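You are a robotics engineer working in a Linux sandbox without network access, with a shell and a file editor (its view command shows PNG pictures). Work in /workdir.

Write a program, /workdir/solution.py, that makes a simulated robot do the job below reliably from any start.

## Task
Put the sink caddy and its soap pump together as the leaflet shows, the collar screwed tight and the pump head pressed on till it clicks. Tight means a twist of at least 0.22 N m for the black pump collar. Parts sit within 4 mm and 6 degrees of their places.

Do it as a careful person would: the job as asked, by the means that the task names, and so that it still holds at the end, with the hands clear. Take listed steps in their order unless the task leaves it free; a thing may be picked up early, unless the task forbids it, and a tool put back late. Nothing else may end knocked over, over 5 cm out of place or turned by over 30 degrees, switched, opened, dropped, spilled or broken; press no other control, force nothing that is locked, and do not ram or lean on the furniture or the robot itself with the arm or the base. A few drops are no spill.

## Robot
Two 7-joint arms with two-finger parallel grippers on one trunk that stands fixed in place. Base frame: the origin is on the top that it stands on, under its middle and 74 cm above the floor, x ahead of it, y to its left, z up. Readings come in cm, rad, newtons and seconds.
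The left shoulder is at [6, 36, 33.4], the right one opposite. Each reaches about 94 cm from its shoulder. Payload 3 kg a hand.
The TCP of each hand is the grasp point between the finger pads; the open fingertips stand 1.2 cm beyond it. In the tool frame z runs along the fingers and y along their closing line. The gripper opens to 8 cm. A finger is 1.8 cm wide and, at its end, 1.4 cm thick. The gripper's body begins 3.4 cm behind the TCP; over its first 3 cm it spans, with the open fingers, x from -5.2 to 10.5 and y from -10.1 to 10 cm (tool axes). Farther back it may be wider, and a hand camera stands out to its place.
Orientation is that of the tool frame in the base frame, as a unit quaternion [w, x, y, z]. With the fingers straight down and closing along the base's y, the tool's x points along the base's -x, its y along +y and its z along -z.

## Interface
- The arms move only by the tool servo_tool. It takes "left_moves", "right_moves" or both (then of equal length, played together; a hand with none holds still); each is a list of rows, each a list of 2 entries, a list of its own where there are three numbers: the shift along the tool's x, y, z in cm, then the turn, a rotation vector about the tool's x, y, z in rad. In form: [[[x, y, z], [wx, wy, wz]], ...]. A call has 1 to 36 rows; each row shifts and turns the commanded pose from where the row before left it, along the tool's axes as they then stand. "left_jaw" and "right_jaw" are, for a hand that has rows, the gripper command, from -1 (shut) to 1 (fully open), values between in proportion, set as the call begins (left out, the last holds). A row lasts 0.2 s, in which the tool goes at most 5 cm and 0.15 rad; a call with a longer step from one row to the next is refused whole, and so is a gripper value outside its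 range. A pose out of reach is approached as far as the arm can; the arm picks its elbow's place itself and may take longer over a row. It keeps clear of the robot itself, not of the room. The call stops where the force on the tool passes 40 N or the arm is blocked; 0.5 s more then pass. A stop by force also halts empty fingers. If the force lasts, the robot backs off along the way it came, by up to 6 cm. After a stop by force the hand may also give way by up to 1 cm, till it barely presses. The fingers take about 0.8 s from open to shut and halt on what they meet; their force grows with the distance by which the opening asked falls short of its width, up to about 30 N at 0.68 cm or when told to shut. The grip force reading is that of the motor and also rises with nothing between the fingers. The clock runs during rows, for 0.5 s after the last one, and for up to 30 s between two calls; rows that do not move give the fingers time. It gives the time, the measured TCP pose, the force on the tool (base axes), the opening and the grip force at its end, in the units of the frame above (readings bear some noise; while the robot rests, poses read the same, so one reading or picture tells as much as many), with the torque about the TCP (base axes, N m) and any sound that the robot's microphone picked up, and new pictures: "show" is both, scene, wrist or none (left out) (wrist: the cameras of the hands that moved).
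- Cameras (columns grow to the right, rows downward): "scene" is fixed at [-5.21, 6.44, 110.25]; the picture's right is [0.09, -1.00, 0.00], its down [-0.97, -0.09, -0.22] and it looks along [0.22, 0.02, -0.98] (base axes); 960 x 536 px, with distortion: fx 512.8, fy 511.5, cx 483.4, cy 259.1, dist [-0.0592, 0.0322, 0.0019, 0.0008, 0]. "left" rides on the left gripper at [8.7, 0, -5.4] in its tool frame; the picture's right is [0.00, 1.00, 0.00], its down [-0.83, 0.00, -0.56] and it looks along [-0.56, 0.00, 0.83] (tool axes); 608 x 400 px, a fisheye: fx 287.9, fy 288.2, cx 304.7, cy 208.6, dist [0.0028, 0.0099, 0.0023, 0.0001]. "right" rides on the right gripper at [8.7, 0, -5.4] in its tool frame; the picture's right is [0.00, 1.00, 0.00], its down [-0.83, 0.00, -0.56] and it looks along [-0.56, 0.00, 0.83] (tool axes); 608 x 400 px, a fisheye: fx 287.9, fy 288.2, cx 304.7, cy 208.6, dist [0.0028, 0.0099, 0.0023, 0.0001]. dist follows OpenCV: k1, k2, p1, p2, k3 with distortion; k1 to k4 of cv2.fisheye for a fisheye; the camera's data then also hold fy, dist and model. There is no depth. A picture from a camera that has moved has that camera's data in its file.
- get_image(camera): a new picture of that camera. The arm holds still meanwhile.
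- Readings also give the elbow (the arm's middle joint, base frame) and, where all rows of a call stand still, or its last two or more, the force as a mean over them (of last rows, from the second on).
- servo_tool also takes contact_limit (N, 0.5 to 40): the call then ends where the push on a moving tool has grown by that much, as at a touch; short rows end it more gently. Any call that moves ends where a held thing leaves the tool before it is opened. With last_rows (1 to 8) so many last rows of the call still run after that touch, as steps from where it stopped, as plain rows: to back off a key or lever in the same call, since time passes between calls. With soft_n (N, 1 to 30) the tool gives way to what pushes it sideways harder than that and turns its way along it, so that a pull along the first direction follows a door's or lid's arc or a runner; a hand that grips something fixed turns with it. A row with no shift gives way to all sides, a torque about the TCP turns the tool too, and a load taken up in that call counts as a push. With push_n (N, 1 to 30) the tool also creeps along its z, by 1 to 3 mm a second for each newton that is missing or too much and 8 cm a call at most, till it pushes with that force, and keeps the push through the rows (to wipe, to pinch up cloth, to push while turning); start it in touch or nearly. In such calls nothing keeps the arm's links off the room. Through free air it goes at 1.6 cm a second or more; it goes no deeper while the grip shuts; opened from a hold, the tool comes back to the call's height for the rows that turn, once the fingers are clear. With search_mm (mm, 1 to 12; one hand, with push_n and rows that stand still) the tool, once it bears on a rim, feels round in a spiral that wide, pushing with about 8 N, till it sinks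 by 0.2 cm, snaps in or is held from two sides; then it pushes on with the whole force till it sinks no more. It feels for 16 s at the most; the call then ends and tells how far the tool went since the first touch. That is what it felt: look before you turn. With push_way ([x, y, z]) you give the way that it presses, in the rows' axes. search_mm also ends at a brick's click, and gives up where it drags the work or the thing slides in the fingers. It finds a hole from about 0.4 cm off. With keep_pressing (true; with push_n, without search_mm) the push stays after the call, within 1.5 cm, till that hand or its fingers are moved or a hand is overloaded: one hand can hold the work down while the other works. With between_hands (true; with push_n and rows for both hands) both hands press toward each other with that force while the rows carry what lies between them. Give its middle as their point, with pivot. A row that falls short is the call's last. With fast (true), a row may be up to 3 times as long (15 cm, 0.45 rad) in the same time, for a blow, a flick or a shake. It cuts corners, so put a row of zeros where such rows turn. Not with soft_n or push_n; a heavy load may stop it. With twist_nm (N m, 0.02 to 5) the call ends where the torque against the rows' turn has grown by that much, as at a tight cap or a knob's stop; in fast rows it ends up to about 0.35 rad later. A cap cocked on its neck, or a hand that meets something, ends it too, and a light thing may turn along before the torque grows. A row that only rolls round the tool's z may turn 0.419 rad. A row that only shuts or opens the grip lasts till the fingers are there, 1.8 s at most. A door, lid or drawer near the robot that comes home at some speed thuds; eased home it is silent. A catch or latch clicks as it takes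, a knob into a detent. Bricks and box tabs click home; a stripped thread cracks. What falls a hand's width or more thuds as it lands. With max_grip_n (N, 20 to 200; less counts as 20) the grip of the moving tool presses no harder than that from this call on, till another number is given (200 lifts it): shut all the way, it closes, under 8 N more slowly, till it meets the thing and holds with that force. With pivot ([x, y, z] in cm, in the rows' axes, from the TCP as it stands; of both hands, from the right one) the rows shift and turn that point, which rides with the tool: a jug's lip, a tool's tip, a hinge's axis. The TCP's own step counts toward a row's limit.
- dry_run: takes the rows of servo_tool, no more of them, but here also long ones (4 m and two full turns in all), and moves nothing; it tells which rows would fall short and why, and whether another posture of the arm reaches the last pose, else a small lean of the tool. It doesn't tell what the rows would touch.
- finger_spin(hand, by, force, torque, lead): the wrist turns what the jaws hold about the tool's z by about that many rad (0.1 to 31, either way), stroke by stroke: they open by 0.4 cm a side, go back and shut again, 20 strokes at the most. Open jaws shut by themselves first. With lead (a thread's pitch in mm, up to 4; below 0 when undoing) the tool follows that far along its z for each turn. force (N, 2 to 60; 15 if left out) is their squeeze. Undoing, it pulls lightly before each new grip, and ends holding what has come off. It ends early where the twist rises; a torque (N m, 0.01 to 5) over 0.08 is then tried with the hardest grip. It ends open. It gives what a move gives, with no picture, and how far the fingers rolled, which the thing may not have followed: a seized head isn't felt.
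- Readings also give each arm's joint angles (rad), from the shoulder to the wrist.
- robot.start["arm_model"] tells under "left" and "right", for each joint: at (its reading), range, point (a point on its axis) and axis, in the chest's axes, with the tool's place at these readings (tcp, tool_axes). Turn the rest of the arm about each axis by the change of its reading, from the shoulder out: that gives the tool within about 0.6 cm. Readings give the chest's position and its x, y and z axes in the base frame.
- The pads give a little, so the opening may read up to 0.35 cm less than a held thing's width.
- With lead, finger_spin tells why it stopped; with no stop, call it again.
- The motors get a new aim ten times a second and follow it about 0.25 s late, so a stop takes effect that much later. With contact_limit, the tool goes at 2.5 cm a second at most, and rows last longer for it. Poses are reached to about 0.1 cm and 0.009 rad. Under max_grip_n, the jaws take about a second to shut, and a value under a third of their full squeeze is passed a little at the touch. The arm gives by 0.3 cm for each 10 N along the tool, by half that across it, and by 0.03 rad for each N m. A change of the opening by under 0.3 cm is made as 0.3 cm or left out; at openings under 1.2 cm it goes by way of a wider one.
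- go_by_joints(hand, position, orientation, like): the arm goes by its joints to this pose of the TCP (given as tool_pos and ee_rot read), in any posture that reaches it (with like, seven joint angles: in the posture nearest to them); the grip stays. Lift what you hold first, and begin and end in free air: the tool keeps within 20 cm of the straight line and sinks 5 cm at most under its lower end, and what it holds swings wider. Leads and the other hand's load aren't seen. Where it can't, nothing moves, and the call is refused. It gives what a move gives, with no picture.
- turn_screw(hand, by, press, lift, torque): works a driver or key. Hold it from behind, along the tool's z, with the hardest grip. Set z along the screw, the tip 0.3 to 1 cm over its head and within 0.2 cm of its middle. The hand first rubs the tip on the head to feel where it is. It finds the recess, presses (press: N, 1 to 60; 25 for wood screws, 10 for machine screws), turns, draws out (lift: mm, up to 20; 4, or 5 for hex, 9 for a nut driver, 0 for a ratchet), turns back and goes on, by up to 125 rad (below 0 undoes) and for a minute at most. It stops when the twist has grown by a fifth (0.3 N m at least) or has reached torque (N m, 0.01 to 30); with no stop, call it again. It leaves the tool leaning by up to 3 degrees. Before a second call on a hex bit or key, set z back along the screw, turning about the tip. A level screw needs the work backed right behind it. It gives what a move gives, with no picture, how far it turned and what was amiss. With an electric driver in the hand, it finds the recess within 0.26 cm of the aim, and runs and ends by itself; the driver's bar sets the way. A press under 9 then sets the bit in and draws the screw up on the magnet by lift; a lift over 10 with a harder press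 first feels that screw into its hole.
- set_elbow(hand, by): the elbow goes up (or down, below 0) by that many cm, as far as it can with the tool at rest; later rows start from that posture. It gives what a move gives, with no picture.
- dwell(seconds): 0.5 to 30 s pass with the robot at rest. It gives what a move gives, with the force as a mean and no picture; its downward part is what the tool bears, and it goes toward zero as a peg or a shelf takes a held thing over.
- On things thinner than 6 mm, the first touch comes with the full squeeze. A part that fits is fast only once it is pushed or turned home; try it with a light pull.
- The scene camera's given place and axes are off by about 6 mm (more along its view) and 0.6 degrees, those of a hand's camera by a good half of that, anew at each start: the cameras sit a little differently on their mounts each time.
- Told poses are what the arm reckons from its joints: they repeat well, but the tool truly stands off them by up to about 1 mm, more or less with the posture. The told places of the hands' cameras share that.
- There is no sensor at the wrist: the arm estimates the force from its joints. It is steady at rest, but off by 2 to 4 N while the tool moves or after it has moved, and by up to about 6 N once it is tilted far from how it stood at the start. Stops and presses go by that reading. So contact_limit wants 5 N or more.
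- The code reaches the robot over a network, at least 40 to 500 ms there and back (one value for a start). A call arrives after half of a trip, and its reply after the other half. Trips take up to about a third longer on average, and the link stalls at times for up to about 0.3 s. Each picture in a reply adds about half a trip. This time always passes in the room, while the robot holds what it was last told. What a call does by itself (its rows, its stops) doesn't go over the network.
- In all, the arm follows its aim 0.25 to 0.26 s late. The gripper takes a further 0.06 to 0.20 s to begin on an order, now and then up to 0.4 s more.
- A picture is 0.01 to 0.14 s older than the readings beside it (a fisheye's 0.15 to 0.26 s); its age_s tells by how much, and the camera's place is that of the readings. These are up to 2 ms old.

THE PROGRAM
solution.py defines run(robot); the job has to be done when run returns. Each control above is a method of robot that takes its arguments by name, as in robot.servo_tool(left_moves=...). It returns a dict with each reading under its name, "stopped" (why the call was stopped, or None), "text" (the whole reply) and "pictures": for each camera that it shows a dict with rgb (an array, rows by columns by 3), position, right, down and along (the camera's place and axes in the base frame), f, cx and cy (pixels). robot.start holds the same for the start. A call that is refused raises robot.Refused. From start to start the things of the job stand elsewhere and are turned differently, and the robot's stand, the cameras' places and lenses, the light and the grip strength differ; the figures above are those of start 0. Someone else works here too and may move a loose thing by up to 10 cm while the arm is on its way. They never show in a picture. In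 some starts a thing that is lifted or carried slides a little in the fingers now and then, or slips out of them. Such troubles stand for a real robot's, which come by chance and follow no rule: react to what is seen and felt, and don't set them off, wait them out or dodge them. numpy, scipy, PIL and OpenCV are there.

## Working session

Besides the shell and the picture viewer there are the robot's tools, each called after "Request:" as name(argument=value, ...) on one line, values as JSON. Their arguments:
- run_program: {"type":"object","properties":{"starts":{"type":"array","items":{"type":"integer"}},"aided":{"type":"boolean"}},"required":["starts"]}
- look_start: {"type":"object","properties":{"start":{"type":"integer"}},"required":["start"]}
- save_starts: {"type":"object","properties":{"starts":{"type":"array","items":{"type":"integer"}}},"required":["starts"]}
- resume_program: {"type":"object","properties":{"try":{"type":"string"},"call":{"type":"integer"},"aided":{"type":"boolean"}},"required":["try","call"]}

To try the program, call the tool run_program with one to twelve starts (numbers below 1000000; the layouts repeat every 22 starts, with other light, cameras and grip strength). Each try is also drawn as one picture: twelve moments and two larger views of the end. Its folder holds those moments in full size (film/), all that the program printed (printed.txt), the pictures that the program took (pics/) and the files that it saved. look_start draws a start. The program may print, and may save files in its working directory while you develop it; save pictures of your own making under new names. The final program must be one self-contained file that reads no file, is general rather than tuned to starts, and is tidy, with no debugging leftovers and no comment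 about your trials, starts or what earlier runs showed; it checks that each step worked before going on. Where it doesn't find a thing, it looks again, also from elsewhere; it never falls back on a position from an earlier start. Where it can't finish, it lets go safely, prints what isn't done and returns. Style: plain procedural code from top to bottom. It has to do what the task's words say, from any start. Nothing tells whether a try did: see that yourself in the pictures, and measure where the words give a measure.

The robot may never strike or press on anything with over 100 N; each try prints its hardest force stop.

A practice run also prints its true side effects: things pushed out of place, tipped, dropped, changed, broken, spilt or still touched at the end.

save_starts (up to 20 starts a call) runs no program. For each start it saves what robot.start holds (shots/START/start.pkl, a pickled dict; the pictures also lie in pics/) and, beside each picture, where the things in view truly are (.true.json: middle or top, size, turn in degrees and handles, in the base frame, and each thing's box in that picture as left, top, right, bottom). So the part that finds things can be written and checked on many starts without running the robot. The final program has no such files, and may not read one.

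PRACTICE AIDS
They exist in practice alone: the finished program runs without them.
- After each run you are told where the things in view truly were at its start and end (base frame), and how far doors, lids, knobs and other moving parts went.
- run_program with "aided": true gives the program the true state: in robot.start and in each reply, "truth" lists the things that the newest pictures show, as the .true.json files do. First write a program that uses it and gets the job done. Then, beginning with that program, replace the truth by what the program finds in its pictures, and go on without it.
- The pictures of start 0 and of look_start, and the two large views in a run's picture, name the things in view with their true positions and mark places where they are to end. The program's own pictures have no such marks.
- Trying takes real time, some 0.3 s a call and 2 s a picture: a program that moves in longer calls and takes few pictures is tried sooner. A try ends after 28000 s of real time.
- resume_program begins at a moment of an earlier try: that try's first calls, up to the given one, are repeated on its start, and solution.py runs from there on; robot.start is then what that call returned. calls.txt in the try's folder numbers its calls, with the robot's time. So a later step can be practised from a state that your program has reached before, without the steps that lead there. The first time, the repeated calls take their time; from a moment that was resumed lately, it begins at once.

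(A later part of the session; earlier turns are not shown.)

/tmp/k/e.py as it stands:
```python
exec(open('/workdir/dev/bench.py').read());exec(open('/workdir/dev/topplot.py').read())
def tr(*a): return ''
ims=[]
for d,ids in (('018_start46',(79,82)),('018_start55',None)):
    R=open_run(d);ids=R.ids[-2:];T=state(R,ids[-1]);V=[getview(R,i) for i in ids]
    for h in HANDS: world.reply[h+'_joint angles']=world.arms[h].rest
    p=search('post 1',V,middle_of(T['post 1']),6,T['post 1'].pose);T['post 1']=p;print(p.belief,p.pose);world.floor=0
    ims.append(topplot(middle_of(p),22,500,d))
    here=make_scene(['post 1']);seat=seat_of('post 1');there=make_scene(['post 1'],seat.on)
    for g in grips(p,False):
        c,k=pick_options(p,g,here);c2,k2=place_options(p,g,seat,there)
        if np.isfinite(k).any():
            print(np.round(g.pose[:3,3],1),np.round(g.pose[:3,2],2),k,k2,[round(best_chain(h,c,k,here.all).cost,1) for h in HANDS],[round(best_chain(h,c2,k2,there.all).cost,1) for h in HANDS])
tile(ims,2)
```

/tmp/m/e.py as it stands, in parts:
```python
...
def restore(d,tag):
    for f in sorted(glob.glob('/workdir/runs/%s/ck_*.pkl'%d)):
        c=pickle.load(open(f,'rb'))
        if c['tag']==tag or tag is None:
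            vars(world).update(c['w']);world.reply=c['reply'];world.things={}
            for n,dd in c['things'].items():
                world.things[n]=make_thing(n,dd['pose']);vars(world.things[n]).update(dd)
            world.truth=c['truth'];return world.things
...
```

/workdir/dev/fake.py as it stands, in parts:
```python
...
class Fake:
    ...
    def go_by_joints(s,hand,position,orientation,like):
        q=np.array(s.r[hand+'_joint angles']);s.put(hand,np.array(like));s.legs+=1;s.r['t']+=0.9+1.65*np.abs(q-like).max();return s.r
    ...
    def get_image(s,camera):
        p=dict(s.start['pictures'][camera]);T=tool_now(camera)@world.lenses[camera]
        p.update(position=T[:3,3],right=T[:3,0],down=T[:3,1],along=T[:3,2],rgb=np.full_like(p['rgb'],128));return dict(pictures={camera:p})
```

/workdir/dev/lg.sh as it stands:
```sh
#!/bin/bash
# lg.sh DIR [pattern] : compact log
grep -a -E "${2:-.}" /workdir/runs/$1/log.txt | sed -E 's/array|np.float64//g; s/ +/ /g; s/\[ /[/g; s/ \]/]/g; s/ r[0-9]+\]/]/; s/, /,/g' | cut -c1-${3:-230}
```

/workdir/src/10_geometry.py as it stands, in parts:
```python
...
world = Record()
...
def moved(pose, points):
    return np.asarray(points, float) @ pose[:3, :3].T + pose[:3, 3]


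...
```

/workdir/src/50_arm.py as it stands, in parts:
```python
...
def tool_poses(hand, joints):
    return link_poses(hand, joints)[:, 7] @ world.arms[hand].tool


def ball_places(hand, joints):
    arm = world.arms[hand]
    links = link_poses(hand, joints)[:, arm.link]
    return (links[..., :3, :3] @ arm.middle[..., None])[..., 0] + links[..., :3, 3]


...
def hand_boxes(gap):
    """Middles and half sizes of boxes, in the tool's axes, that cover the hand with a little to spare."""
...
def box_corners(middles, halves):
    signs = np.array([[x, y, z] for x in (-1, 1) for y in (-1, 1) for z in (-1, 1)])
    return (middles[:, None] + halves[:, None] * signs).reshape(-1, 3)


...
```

```bash
cd /workdir; dev/lg.sh 020_start96 '.' 240 | awk '/MARK head/,0' | head -48
```

```text
[262 t690] === MARK head
[262 t690] plan head None
[264 t700] watch left 4.85 [31.53 44.84 16.66] [-0.28 -0.04 0.06 2.6 -0.16 1.35 -0.13]
[266 t703] watch left 7.38 [-7.85 45.66 17.7] [-2.3 -0.35 -0.16 2.9 -0.11 1.38 -0.01]
[266 t703] no glance: no free way for the left arm
[266 t703] watch left 7.95 [16.06 20.94 17.52] [0.93 -0.3 -0.03 2.87 0.07 1.36 0.07]
[269 t716] watch left 8.25 [-5.1 57.1 17.52] [-2.42 -0.36 -0.06 2.94 0.64 1.17 0.49]
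[274 t732] try head [15.92 45.13 1.7] 0.64 [15.96 45.04 1.18] 3
[274 t732] search head 0.64 [15.96 45.04 1.18] 0.03 TRUE head=[15.9,45.1,1.2] y-162.0 t0
[274 t732] watch left 4.57 [28.2 44.79 9.71] [-0.31 0.1 0.06 2.71 -0.21 1.12 -0.09]
[274 t732] no glance: no free way for the left arm
[274 t732] watch left 5.0 [28.51 37.48 14.09] [0.05 -0.1 0.1 2.78 -0.28 1.22 -0.19]
[274 t732] no glance: no free way for the left arm
[274 t732] watch left 5.0 [29.84 40.14 13.35] [-0.27 -0.04 -0.1 2.74 0.3 1.2 0.19]
[274 t732] no glance: no free way for the left arm
[274 t732] watch left 5.25 [28.79 52.13 14.09] [-0.6 0.07 0.02 2.56 -0.05 1.3 -0.03]
[274 t732] no glance: no free way for the left arm
[274 t732] TROUBLE head no free way for the left arm
[276 t760] plan head None
[276 t760] watch left 5.43 [24.59 50.35 20.87] [-0.55 -0.45 -0.07 2.83 -0.08 1.28 -3.19]
[276 t760] no glance: no free way for the left arm
[276 t760] watch left 5.43 [32.36 51.16 16.56] [-0.44 -0.22 0.1 2.79 -0.45 0.98 -0.53]
[276 t760] no glance: no free way for the left arm
[276 t760] watch left 5.74 [34.92 39.21 13.18] [-0.01 -0.02 0.2 2.73 -0.64 1.1 -0.36]
[276 t760] no glance: no free way for the left arm
[276 t760] watch left 5.65 [25.94 56.57 16.01] [-0.68 -0.1 0.18 2.71 -0.54 1.2 -0.39]
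[276 t760] no glance: no free way for the left arm
[276 t760] watch left 5.7 [26.1 32.97 15.87] [0.05 -0.2 -0.06 2.82 0.17 1.29 0.14]
[276 t760] no glance: no free way for the left arm
[276 t760] watch left 5.5 [33.71 47.72 16.43] [-0.48 -0.16 -0.05 2.72 0.28 1.07 0.32]
[276 t760] no glance: no free way for the left arm
[276 t760] TROUBLE head no free way for the left arm
[278 t792] Traceback (most recent call last):
 File "solution.py",line 2609,in run
 _run(Spy(robot))
 ~~~~^^^^^^^^^^^^
 File "solution.py",line 2470,in run
 build()
 ~~~~~^^
 File "solution.py",line 2447,in build
 if not persist(install,name,16):
 ~~~~~~~^^^^^^^^^^^^^^^^^^^
 File "solution.py",line 2427,in persist
 if work(name):
 ~~~~^^^^^^
 File "solution.py",line 2410,in install
 thing = world.things[name]
 ~~~~~~~~~~~~^^^^^^
```

```bash
cd /workdir; python - <<'E'
from PIL import Image
a=[Image.open('runs/020_start94/film/'+f) for f in ('09_198s.png','10_252s.png','11_278s.png')]+[Image.open('shots/6/pics/000_scene.png')]
print([x.size for x in a])
W=800
ims=[x.convert('RGB').resize((W,int(x.size[1]*W/x.size[0]))) for x in a]
H=max(x.size[1] for x in ims)
o=Image.new('RGB',(2*W,2*H))
for k,x in enumerate(ims): o.paste(x,((k%2)*W,(k//2)*H))
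o.save('/tmp/a.png')
E
ls runs/020_start94 | tail -20; cat /tmp/m/e.py
```

```text
[(640, 400), (640, 400), (640, 400), (960, 536)]
w0062.pkl
w0066.pkl
w0067.pkl
w0069.pkl
w0070.pkl
w0076.pkl
w0077.pkl
w0080.pkl
w0082.pkl
w0086.pkl
w0088.pkl
w0093.pkl
w0094.pkl
w0096.pkl
w0097.pkl
w0105.pkl
w0106.pkl
w0110.pkl
w0112.pkl
w0116.pkl
exec(open('/workdir/dev/bench.py').read())
exec(open('/workdir/dev/topplot.py').read())
def restore(d,tag):
    for f in sorted(glob.glob('/workdir/runs/%s/ck_*.pkl'%d)):
        c=pickle.load(open(f,'rb'))
        if c['tag']==tag or tag is None:
            vars(world).update(c['w']);world.reply=c['reply'];world.things={}
            for n,dd in c['things'].items():
                world.things[n]=make_thing(n,dd['pose']);vars(world.things[n]).update(dd)
            world.truth=c['truth'];return world.things
if __name__=='__main__':
  ims=[]
  for d,n in (('019_start51','ball'),('019_start61','ball'),('019_start56','head'),('019_start64','stone'),('019_start59','ball'),('019_start66','ball')):
    T=restore(d,n);print(d,middle_of(T[n]).round(1),T[n].belief,{k:round(t.belief,2) for k,t in T.items() if t.belief<0.45},'leaflet' in T and middle_of(T['leaflet']).round(1))
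    ims.append(topplot(middle_of(T[n]),17,420,d+n))
  tile(ims,3)
```

View /tmp/a.png

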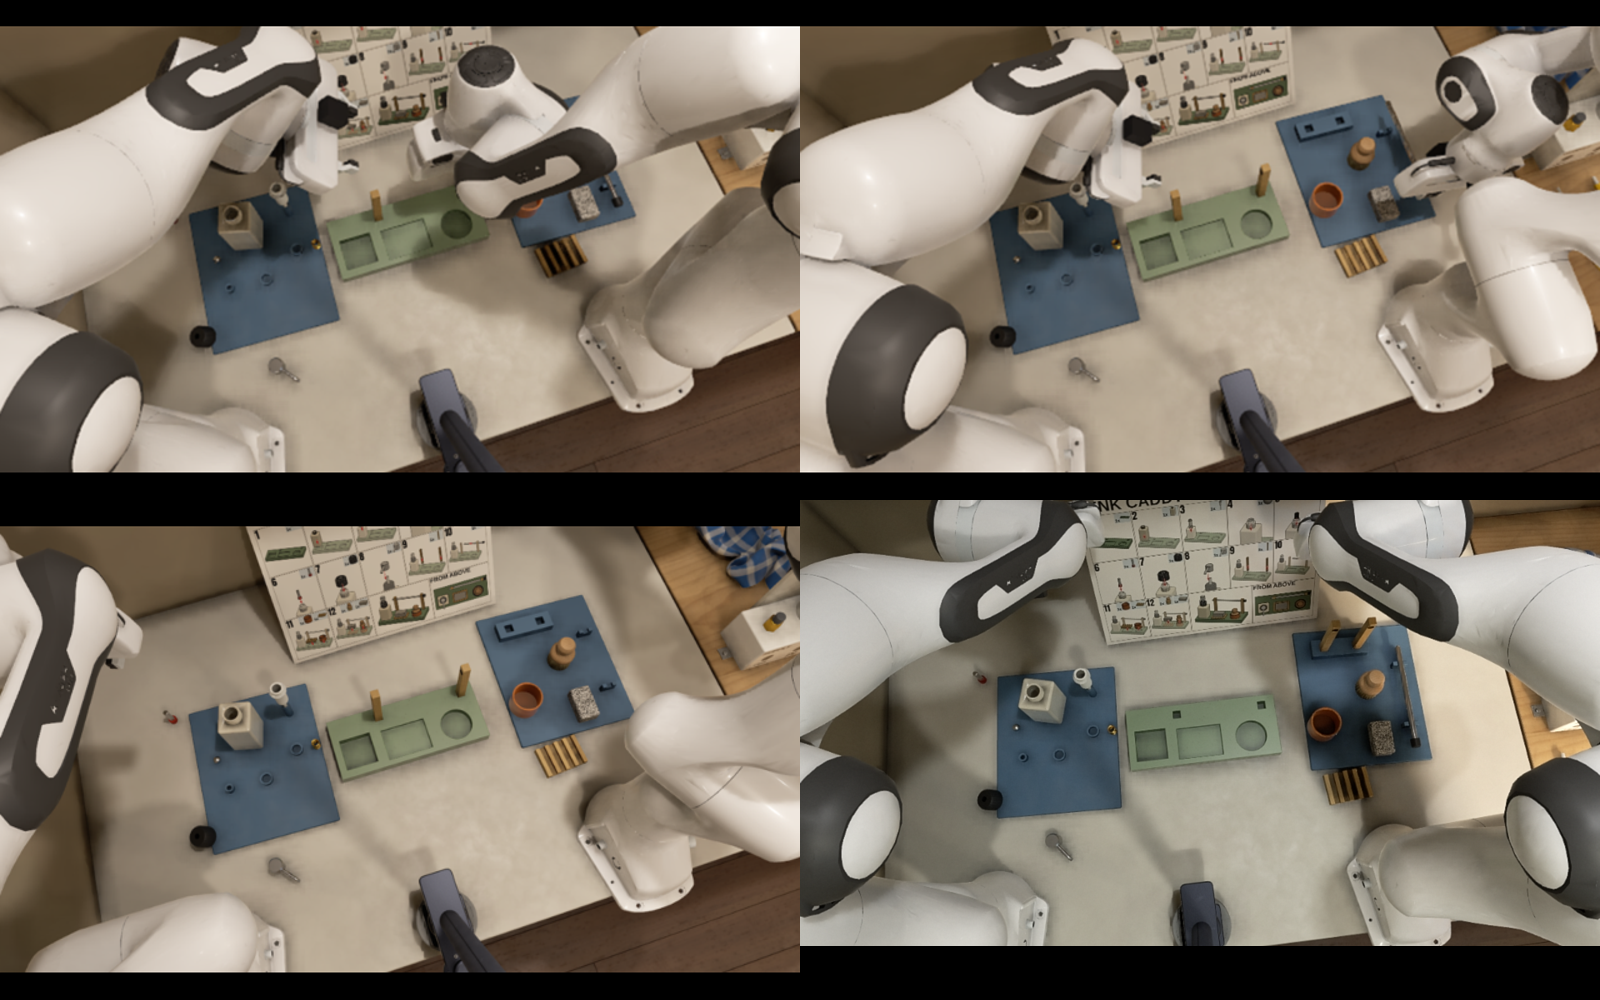

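```bash
cd /workdir; cp solution.py /tmp/sol_keep.py; cat > solution.py <<'E'
import pickle, numpy as np
from PIL import Image
def run(robot):
    s=robot.start
    for k in ('t','right_tool_pos','right_ee_rot','right_contact_force','right_torque','right_joint angles','left_joint angles','stopped'): print(k,s.get(k))
    print(s['text'][-400:])
    r=robot.get_image(camera='right');Image.fromarray(r['pictures']['right']['rgb']).save('a_right.png')
    print({k:v for k,v in r['pictures']['right'].items() if k in('position','along')})
    r=robot.go_by_joints(hand='left',position=[30,-5,45],orientation=[0.271,-0.653,0.653,0.271])
    r=robot.get_image(camera='left');Image.fromarray(r['pictures']['left']['rgb']).save('a_left.png')
    print({k:v for k,v in r['pictures']['left'].items() if k in('position','along')})
E
python - <<'E'
import numpy as np
from scipy.spatial.transform import Rotation as R
z=np.array([0.62,-0.72,-0.3]);z/=np.linalg.norm(z)
x=np.array([0,0,1.])-z*z[2];x/=np.linalg.norm(x)
# camera looks along -0.56x+0.83z ; want that about (0.62,-0.72,-0.3)
look=z;up=x
zt=0.83*look+0.56*up;xt=0.83*up-0.56*look
print(np.roll(R.from_matrix(np.c_[xt,np.cross(zt,xt),zt]).as_quat(),1))
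xt=-0.56*look-0.83*up;zt=0.83*look-0.56*up
print(np.roll(R.from_matrix(np.c_[xt,np.cross(zt,xt),zt]).as_quat(),1))
E
```

```text
[ 0.33394476  0.54396817 -0.24943803  0.72825833]
[ 0.29945815  0.393551    0.85824611 -0.13731732]
```

```bash
cd /workdir; sed -i 's/orientation=\[0.271,-0.653,0.653,0.271\]/orientation=[0.29946,0.39355,0.85825,-0.13732]/; s/position=\[30,-5,45\]/position=[45,-8,42]/' solution.py
```

```text
(no output)
```

Request:
resume_program(try="020_start94", call=126, aided=true)

```text
start 94: the program ran to its end; ended at 275 s after 3 calls; force stops 1, the hardest at 40 N; side effects: none; picture: runs/021_start94/film.png
truly, at the start (base frame, cm): square soap bottle middle [42.2, 24.2, 6.6], turned 77.0 degrees; white pump barrel middle [44.3, 15.9, 6.7], turned -92.0 degrees; steel valve ball middle [39.1, 30.7, 1.5], turned -126.0 degrees; pump spring middle [36.4, 12.6, 1.9], turned -74.0 degrees; pump plunger middle [49.9, 37.4, 2.2], turned 28.0 degrees; square rail post middle [47.8, -29.3, 7.5], turned -2.0 degrees; square rail post middle [47.6, -35.6, 7.5], turned -2.0 degrees; steel cloth rail middle [36.3, -43.2, 2.7], turned -92.0 degrees; slatted drip grid middle [21.0, -29.5, 0.7], turned 95.0 degrees; scouring stone middle [28.8, -36.9, 2.1], turned -2.0 degrees; orange brush cup middle [32.5, -26.6, 2.9], turned 142.0 degrees; wooden palm brush middle [39.1, -36.4, 4.5], turned -92.0 degrees; black pump collar middle [25.9, 36.0, 2.0], turned -3.0 degrees; steel pump head middle [15.9, 23.7, 1.2], turned -50.0 degrees; caddy leaflet middle [64.1, -8.3, 13.3], turned -89.0 degrees; blue caddy board middle [38.1, -35.2, 1.4], turned -92.0 degrees
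truly, at the end (base frame, cm): square soap bottle middle [42.2, 24.2, 6.6], turned 77.0 degrees; white pump barrel middle [44.3, 15.9, 6.7], turned -92.0 degrees; pump spring middle [36.4, 12.6, 1.9], turned -74.0 degrees; pump plunger middle [49.9, 37.4, 2.2], turned 28.0 degrees; square rail post middle [37.8, -15.7, 6.9], turned 90.0 degrees; square rail post middle [37.8, 0.3, 6.9], turned 90.0 degrees; steel cloth rail middle [55.3, -43.8, 1.2], turned -71.0 degrees; slatted drip grid middle [21.0, -29.5, 0.7], turned 95.0 degrees; scouring stone middle [28.8, -36.9, 2.1], turned -2.0 degrees; orange brush cup middle [32.5, -26.6, 2.9], turned 142.0 degrees; wooden palm brush middle [39.1, -36.4, 4.5], turned -92.0 degrees; black pump collar middle [25.9, 36.0, 2.0], turned -3.0 degrees; steel pump head middle [15.9, 23.7, 1.2], turned -50.0 degrees; caddy leaflet middle [64.1, -8.3, 13.3], turned -89.0 degrees; blue caddy board middle [38.1, -35.2, 1.4], turned -92.0 degrees; green caddy base middle [34.0, -4.2, 1.2], turned -90.0 degrees
t 271.7
right_tool_pos [69.53, -49.89, 24.31]
right_ee_rot [0.363, -0.505, 0.783, -0.019]
right_contact_force [-4.9, -1.3, 0.6]
right_torque [0.0, -0.52, -0.41]
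right_joint angles [-0.965, 0.36, 0.759, 2.105, 0.888, 0.361, -2.231]
left_joint angles [0.003, -0.599, -0.002, 2.499, -0.002, 1.241, -0.3]
stopped stopped (right hand): the force on the tool passed its limit at 40 N (the readings are from after the stop); the commanded pose is now the measured one
ight_joint angles: [-0.965, 0.36, 0.759, 2.105, 0.888, 0.361, -2.231]
right_elbow: [20.22, -46.5, 60.9]
chest position: [0.01, -0.01, 33.38]
chest axes: [[1.0, 0.0001, 0.0], [-0.0001, 1.0, 0.0], [0.0, 0.0, 1.0]]
stops so far: 1, the hardest at 40 N
stopped (right hand): the force on the tool passed its limit at 40 N (the readings are from after the stop); the commanded pose is now the measured one
{'position': array([ 64.44, -58.61,  23.35]), 'along': array([ 0.6127,  0.7312, -0.2998])}
{'position': array([38.48, -0.3 , 40.71]), 'along': array([ 0.6194, -0.7251, -0.301 ])}
```

```bash
cd /workdir; cp /tmp/sol_keep.py solution.py; python - <<'E'
from PIL import Image
a=[Image.open('runs/021_start94/'+f) for f in ('a_left.png','a_right.png')]
o=Image.new('RGB',(1824,600))
o.paste(a[0].rotate(180).resize((912,600)),(0,0));o.paste(a[1].resize((912,600)),(912,0))
o.save('/tmp/a.png')
E
```

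```text
(no output)
```

View /tmp/a.png

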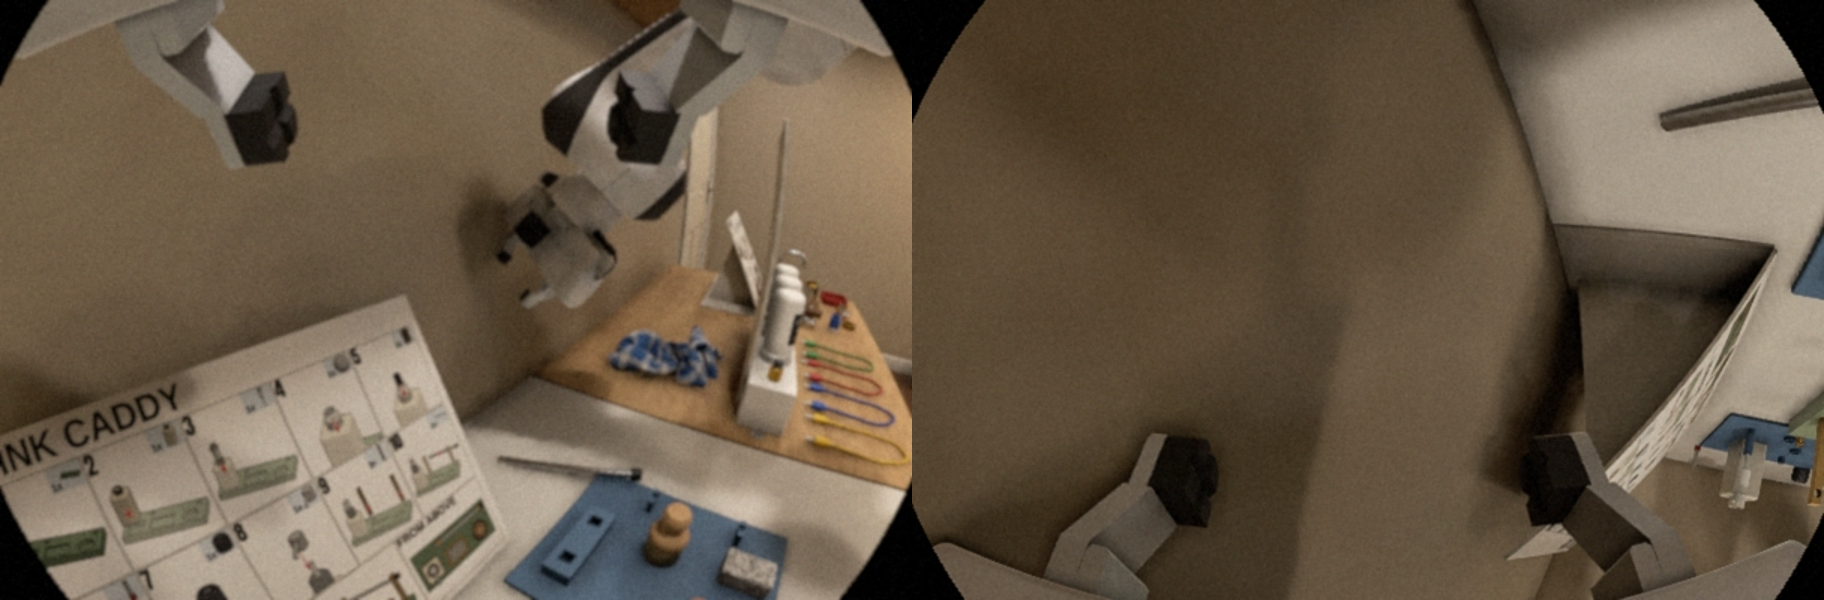

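```bash
cd /workdir; cat > /tmp/m/w1.py <<'E'
__name__='x'
exec(open('/tmp/m/e.py').read())
T=restore('020_start94','rail')
print(world.origin)
q=np.array([-0.965, 0.36, 0.759, 2.105, 0.888, 0.361, -2.231]);g=np.array([-0.23,0.21,0.,2.17,-0.,0.76,-2.33])
c=box_corners(*hand_boxes(8))
for f in np.linspace(-0.6,1,17):
    j=q+(g-q)*f;t=tool_poses('right',j)[0];b=ball_places('right',j)[0]
    print(round(f,1),t[:3,3].round(1),moved(t,c)[:,0].max().round(1),(b[:,0]+world.arms['right'].radius).max().round(1))
print('rail path')
a=np.array([-1.67,0.55,1.29,2.72,2.45,-0.46,-2.86]);b=np.array([-0.95,0.12,0.99,2.34,1.55,0.36,-2.4])
w=pickle.load(open('/workdir/runs/020_start94/w0116.pkl','rb'));rp=w['things']['rail']['pose']
for j in np.linspace(a,b,8):
    t=tool_poses('right',j)[0];print(t[:3,3].round(1),(t@rp)[:3,3].round(1),t[:3,2].round(2))
# wall junction from the left picture
import json
cam=np.array([38.48,-0.3,40.71]);R=Rotation.from_quat(np.roll([0.29946,0.39355,0.85825,-0.13732],-1)).as_matrix()
ax=R@np.array([[0,1,0],[-0.83,0,-0.56],[-0.56,0,0.83]]).T
for u,v in ((463,427),(530,377),(600,325),(673,266)):
    u,v=608-u/1.5,400-v/1.5
    d=np.array([(u-304.7)/288,(v-208.6)/288]);th=np.linalg.norm(d);r=ax@np.append(d/th*np.sin(th),np.cos(th))
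    print((cam-r*cam[2]/r[2]).round(1))
E
OPENBLAS_NUM_THREADS=1 python /tmp/m/w1.py
```

```text
[34.05 -4.18 -0.  ]
-0.6 [ 69.4 -56.5  31. ] 72.4 72.3
-0.5 [ 69.8 -55.3  29.8] 73.3 73.1
-0.4 [ 70.1 -54.2  28.6] 74.0 73.8
-0.3 [ 70.2 -53.   27.4] 74.7 74.3
-0.2 [ 70.1 -51.9  26.3] 75.5 74.6
-0.1 [ 69.9 -50.8  25.2] 76.1 74.7
0.0 [ 69.5 -49.9  24.2] 76.4 75.2
0.1 [ 69.  -49.   23.3] 76.5 75.4
0.2 [ 68.4 -48.3  22.5] 76.3 75.5
0.3 [ 67.6 -47.8  21.7] 75.9 75.3
0.4 [ 66.8 -47.4  21.1] 75.7 75.1
0.5 [ 65.8 -47.2  20.5] 75.3 74.6
0.6 [ 64.8 -47.1  20.1] 74.7 74.0
0.7 [ 63.8 -47.3  19.8] 73.9 73.3
0.8 [ 62.7 -47.6  19.6] 73.0 72.5
0.9 [ 61.6 -48.1  19.6] 72.0 71.5
1.0 [ 60.5 -48.8  19.8] 70.9 70.5
rail path
[ 26.9 -43.2   8.2] [ 46.3 -43.6   7.6] [-0.    0.26 -0.97]
[ 32.4 -45.5   7.6] [ 51.7 -44.6  10. ] [ 0.14  0.17 -0.98]
[ 38.4 -46.9   8.3] [ 56.9 -44.1  13.5] [ 0.28  0.13 -0.95]
[ 44.6 -47.   10. ] [ 61.6 -42.   17.9] [ 0.41  0.12 -0.9 ]
[ 50.5 -45.7  12.7] [ 65.5 -38.4  22.8] [ 0.52  0.16 -0.84]
[ 55.9 -43.   16.3] [ 68.2 -33.5  28. ] [ 0.59  0.24 -0.77]
[ 60.2 -39.   20.4] [ 69.5 -27.7  33.2] [ 0.62  0.34 -0.71]
[ 63.3 -34.   24.7] [ 69.2 -21.1  38.1] [ 0.61  0.44 -0.66]
[ 74.  -43.5   0. ]
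[ 74.4 -64.    0. ]
[ 74.1 -97.8   0. ]
[  73.4 -178.6    0. ]
```

```bash
cd /workdir; ls runs/021_start94 runs/020_start94 | grep -v '^[wf]0' ; ls -a runs/020_start94 | head; cat > solution.py <<'E'
def run(robot):
    s=robot.start
    for k in ('t','right_tool_pos','right_ee_rot','right_joint angles'): print(k,s.get(k))
    try:
        r=robot.go_by_joints(hand='right',position=[60.37,-48.9,19.92],orientation=QQ,like=[-0.23,0.21,0.,2.17,-0.,0.76,-2.33])
        for k in ('t','right_tool_pos','right_ee_rot','right_joint angles','stopped'): print(k,r.get(k))
    except robot.Refused as e: print(e)
E
cat > /tmp/m/w2.py <<'E'
__name__='x'
exec(open('/tmp/m/e.py').read())
T=restore('020_start94','rail')
t=tool_poses('right',np.array([-0.23,0.21,0.,2.17,-0.,0.76,-2.33]))[0]
open('/workdir/solution.py','a').write('QQ=%s\n'%np.roll(Rotation.from_matrix(t[:3,:3]).as_quat(),1).tolist())
E
OPENBLAS_NUM_THREADS=1 python /tmp/m/w2.py; tail -1 solution.py
```

```text
runs/020_start94:
calls.txt
ck_0049.pkl
ck_0077.pkl
ck_0106.pkl
film
film.png
log.txt
pics
printed.txt
solution.py

runs/021_start94:
a_left.png
a_right.png
calls.txt
film
film.png
pics
printed.txt
solution.py
.
..
calls.txt
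ck_0049.pkl
ck_0077.pkl
ck_0106.pkl
f0052_confirm.jpg
f0054_confirm.jpg
f0067_both.jpg
f0070_both.jpg
QQ=[-0.00021735650845230162, 0.8674837282360379, -0.49746498186801896, 0.0007251323352791806]
```

Request:
resume_program(try="020_start94", call=125)

```text
start 94: the program ran to its end; ended at 273 s after 1 calls; force stops 0; side effects: none; picture: runs/022_start94/film.png
truly, at the start (base frame, cm): square soap bottle middle [42.2, 24.2, 6.6], turned 77.0 degrees; white pump barrel middle [44.3, 15.9, 6.7], turned -92.0 degrees; steel valve ball middle [39.1, 30.7, 1.5], turned -126.0 degrees; pump spring middle [36.4, 12.6, 1.9], turned -74.0 degrees; pump plunger middle [49.9, 37.4, 2.2], turned 28.0 degrees; square rail post middle [47.8, -29.3, 7.5], turned -2.0 degrees; square rail post middle [47.6, -35.6, 7.5], turned -2.0 degrees; steel cloth rail middle [36.3, -43.2, 2.7], turned -92.0 degrees; slatted drip grid middle [21.0, -29.5, 0.7], turned 95.0 degrees; scouring stone middle [28.8, -36.9, 2.1], turned -2.0 degrees; orange brush cup middle [32.5, -26.6, 2.9], turned 142.0 degrees; wooden palm brush middle [39.1, -36.4, 4.5], turned -92.0 degrees; black pump collar middle [25.9, 36.0, 2.0], turned -3.0 degrees; steel pump head middle [15.9, 23.7, 1.2], turned -50.0 degrees; caddy leaflet middle [64.1, -8.3, 13.3], turned -89.0 degrees; blue caddy board middle [38.1, -35.2, 1.4], turned -92.0 degrees
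truly, at the end (base frame, cm): square soap bottle middle [42.2, 24.2, 6.6], turned 77.0 degrees; white pump barrel middle [44.3, 15.9, 6.7], turned -92.0 degrees; steel valve ball middle [39.1, 30.7, 1.5], turned -126.0 degrees; pump spring middle [36.4, 12.6, 1.9], turned -74.0 degrees; pump plunger middle [49.9, 37.4, 2.2], turned 28.0 degrees; square rail post middle [37.8, -15.7, 6.9], turned 90.0 degrees; square rail post middle [37.8, 0.3, 6.9], turned 90.0 degrees; steel cloth rail middle [55.3, -43.8, 1.2], turned -71.0 degrees; slatted drip grid middle [21.0, -29.5, 0.7], turned 95.0 degrees; scouring stone middle [28.8, -36.9, 2.1], turned -2.0 degrees; orange brush cup middle [32.5, -26.6, 2.9], turned 142.0 degrees; wooden palm brush middle [39.1, -36.4, 4.5], turned -92.0 degrees; black pump collar middle [25.9, 36.0, 2.0], turned -3.0 degrees; steel pump head middle [15.9, 23.7, 1.2], turned -50.0 degrees; blue caddy board middle [38.1, -35.2, 1.4], turned -92.0 degrees; blue pump board middle [36.0, 23.3, 2.5], turned -92.0 degrees
t 268.6
right_tool_pos [46.77, -46.88, 17.76]
right_ee_rot [0.264, -0.189, 0.945, 0.027]
right_joint angles [-1.796, 0.564, 1.642, 2.496, 2.155, -0.335, -2.929]
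t 272.6
right_tool_pos [60.35, -48.88, 19.97]
right_ee_rot [0.001, 0.868, -0.497, 0.001]
right_joint angles [-0.264, 0.204, 0.031, 2.173, -0.014, 0.763, -2.323]
stopped None
```

```bash
cd /workdir; cp /tmp/sol_keep.py solution.py; grep -a -h "after stone" runs/01[7-9]*/log.txt runs/02*/log.txt | sed -E 's/ +/ /g' | awk '{print}' | cut -c1-220; grep -n "def ramp" -A3 src/*.py; grep -n "class Trouble" -B2 -A3 src/10*; head -16 src/10*
```

```text
[438 t830 r1798] after stone [31.88 1.56 4.47] s0.69 lean[ 0.34 -0.46] 0.67 [0.67 0.43 0.45 0.36 0.23 0.24] [-0.19 0.02 0.06] 0.01 TRUE stone=[32.0, 1.6, 4.5] y90.0 t0
[529 t1262 r2411] after stone [32.06 11.5 4.49] s0.58 lean[-0.25 0.27] 0.5 [0.5 0.27 0.24 0.27 0.23 0.16] [-0.02 -0.03 0.06] 0.06 TRUE stone=[32.2, 11.4, 4.5] y-94.0 t0
[474 t914 r1935] after stone [32.11 11.64 4.52] s0.67 lean[0.1 0. ] 0.68 [0.68 0.32 0.43 0.42 0.33 0.36] [-0.08 0.08 0.07] 0.06 TRUE stone=[32.1, 11.7, 4.5] y-94.0 t0
[531 t1286 r2612] after stone [32.07 11.4 4.6 ] s0.44 lean[-0.1 -0.23] 0.39 [0.39 0.29 0.26 0.35 0.14 0.24] [-0.16 -0.15 0.05] 0.01 TRUE stone=[32.0, 12.3, 4.5] y-89.0 t0
[513 t1174 r2396] after stone [27.01 16.64 4.48] s0.69 lean[-0.37 -0.13] 0.68 [0.68 0.44 0.4 0.39 0.27 0.23] [-0.11 -0.01 0.06] 0.04 TRUE stone=[27.1, 16.6, 4.5] y-92.0 t0
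[306 t628 r1095] after stone [32.02 -3.48 4.48] s0.73 lean[ 0.15 -0.39] 0.7 [0.71 0.65 0.38] [-0.08 -0.09 0.05] 0.08 TRUE stone=[32.1, -3.5, 4.5] y-95.0 t0
src/30_camera.py:69:def ramp(values, zero, one):
src/30_camera.py-70-    return np.clip((values - zero) / (one - zero), 0, 1)
src/30_camera.py-71-
src/30_camera.py-72-
18-
19-
20:class Trouble(Exception):
21-    """A step did not work out."""
22-
23-
from contextlib import suppress
from functools import cache
from itertools import islice, product
from types import SimpleNamespace as Record

import cv2
import numpy as np
from scipy.sparse.csgraph import dijkstra
from scipy.spatial import cKDTree
from scipy.spatial.distance import cdist
from scipy.spatial.transform import Rotation

HANDS = ('left', 'right')
OTHER = {'left': 'right', 'right': 'left'}
X, Y, Z = np.eye(3)
DEG = np.pi / 180
```

```bash
cd /workdir; for d in $(grep -a -l "after stone" runs/01[7-9]*/log.txt runs/02*/log.txt); do echo $d; grep -a -E "plan stone|in hand stone|both stone|miss stone|slid stone|after stone" $d | sed -E 's/array|np.float64//g; s/ +/ /g; s/\[ /[/g; s/ \]/]/g; s/ r[0-9]+\]/]/; s/, /,/g' | grep -v "in hand"| tail -5 | cut -c1-200; done
```

```text
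runs/019_start58/log.txt
[414 t795] plan stone ('left',(6.0),([-0. ,-0.22,2.42]),([0. ,0.26,-0.97]),([0.77,0.56,0.54,2.18,-0.47,0.28,-0.19]))
[431 t820] both stone [31.61 1.56 6.76] s0.68 lean[-31.08 0.32] base [33.65 0.76 1.11] s0.55 lean[-0.01 -0.1] TRUE stone=[31.7,1.6,6.7] y90.0 t33 base=[34.0,0.8,1.2] y-90.0 t0
[431 t820] miss stone [-0.02 -0.01 -0.63]
[433 t826] slid stone stopped in row 7 (left hand): the force on the tool changed by as much as was asked; the commanded pose now lies on the row's line,as far along as the tool got short 0.22 [-0.5 0
[438 t830] after stone [31.88 1.56 4.47] s0.69 lean[0.34 -0.46] 0.67 [0.67 0.43 0.45 0.36 0.23 0.24] [-0.19 0.02 0.06] 0.01 TRUE stone=[32.0,1.6,4.5] y90.0 t0
runs/019_start59/log.txt
[501 t1208] plan stone ('left',(8.7),([-0. ,-2.35,2.28]),([0. ,0.26,-0.97]),([0.66,0.75,0.7 ,1.87,-0.3 ,0.75,-1.62]))
[522 t1251] both stone [31.6 11.55 6.79] s0.61 lean[-30.95 0.26] base [33.66 10.74 1.14] s0.49 lean[0.05 0.05] TRUE stone=[31.8,11.5,6.8] y-91.0 t33 base=[34.0,10.8,1.2] y-90.0 t0
[522 t1251] miss stone [0.01 -0.01 -0.63]
[524 t1256] slid stone stopped in row 7 (left hand): the force on the tool changed by as much as was asked; the commanded pose now lies on the row's line,as far along as the tool got short 0.22 [-0.4 
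[529 t1262] after stone [32.06 11.5 4.49] s0.58 lean[-0.25 0.27] 0.5 [0.5 0.27 0.24 0.27 0.23 0.16] [-0.02 -0.03 0.06] 0.06 TRUE stone=[32.2,11.4,4.5] y-94.0 t0
runs/019_start64/log.txt
[444 t860] plan stone ('right',(4.3),([-0. ,-1.6,2.1]),([0.,0.,-1.]),([0.09,0.82,1.18,2.3 ,-1.13,0.84,-2.68]))
[467 t904] both stone [31.81 11.62 6.81] s0.85 lean[-31.43 -0.25] base [33.89 10.88 1.16] s0.70 lean[-0.02 -0.08] TRUE stone=[31.8,11.7,6.8] y-90.0 t33 base=[34.0,10.8,1.2] y-90.0 t0
[467 t904] miss stone [0.01 0.04 -0.64]
[469 t909] slid stone None short -0.02 [-1. -1.6 -3.4] [-0.06 0.03 -0.02]
[474 t914] after stone [32.11 11.64 4.52] s0.67 lean[0.1 0.] 0.68 [0.68 0.32 0.43 0.42 0.33 0.36] [-0.08 0.08 0.07] 0.06 TRUE stone=[32.1,11.7,4.5] y-94.0 t0
runs/019_start67/log.txt
[501 t1211] plan stone ('left',(7.6),([-0. ,-0.22,2.42]),([0. ,0.26,-0.97]),([0.28,0.58,0.96,2.45,-0.77,0.32,-0.48]))
[523 t1256] both stone [31.81 11.58 6.83] s0.76 lean[-31.01 0.2] base [33.9 10.85 1.26] s0.65 lean[-0.12 -0.13] TRUE stone=[31.8,11.6,6.7] y-90.0 t33 base=[34.0,10.8,1.2] y-90.0 t0
[523 t1256] miss stone [0.02 0.04 -0.55]
[525 t1261] slid stone stopped in row 5 (left hand): the force on the tool changed by as much as was asked; the commanded pose now lies on the row's line,as far along as the tool got short 0.54 [2.8 1
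[531 t1286] after stone [32.07 11.4 4.6] s0.44 lean[-0.1 -0.23] 0.39 [0.39 0.29 0.26 0.35 0.14 0.24] [-0.16 -0.15 0.05] 0.01 TRUE stone=[32.0,12.3,4.5] y-89.0 t0
runs/019_start69/log.txt
[482 t1110] plan stone ('left',(10.8),([-0. ,-0.75,2.28]),([0. ,0.26,-0.97]),([1.11,0.31,0.25,2.43,-1.28,0.31,1.07]))
[506 t1164] both stone [26.63 16.56 6.74] s0.76 lean[-31.24 -1.73] base [28.73 15.9 1.14] s0.72 lean[-0.15 -0.09] TRUE stone=[26.7,16.5,6.8] y-88.0 t34 base=[29.0,15.8,1.2] y-90.0 t0
[506 t1164] miss stone [0.03 0.08 -0.59]
[508 t1168] slid stone stopped in row 7 (left hand): the force on the tool changed by as much as was asked; the commanded pose now lies on the row's line,as far along as the tool got short 0.08 [2.5 -
[513 t1174] after stone [27.01 16.64 4.48] s0.69 lean[-0.37 -0.13] 0.68 [0.68 0.44 0.4 0.39 0.27 0.23] [-0.11 -0.01 0.06] 0.04 TRUE stone=[27.1,16.6,4.5] y-92.0 t0
runs/020_start101/log.txt
[281 t587] plan stone ('right',(5.8),([-0. ,1.6,2.1]),([0.,0.,-1.]),([-0.45,0.67,1.41,2.75,-1.25,0.71,0.5]))
[299 t619] both stone [31.65 -3.34 6.78] s0.77 lean[-31.52 0.06] base [33.74 -4.2 1.15] s0.80 lean[0.04 0.02] TRUE stone=[31.7,-3.3,6.7] y-90.0 t33 base=[34.0,-4.2,1.2] y-90.0 t0
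[299 t619] miss stone [0.02 -0.08 -0.62]
[301 t623] slid stone None short 0.01 [1.3 0.6 3.] [0.03 -0. 0.01]
[306 t628] after stone [32.02 -3.48 4.48] s0.73 lean[0.15 -0.39] 0.7 [0.71 0.65 0.38] [-0.08 -0.09 0.05] 0.08 TRUE stone=[32.1,-3.5,4.5] y-95.0 t0
```

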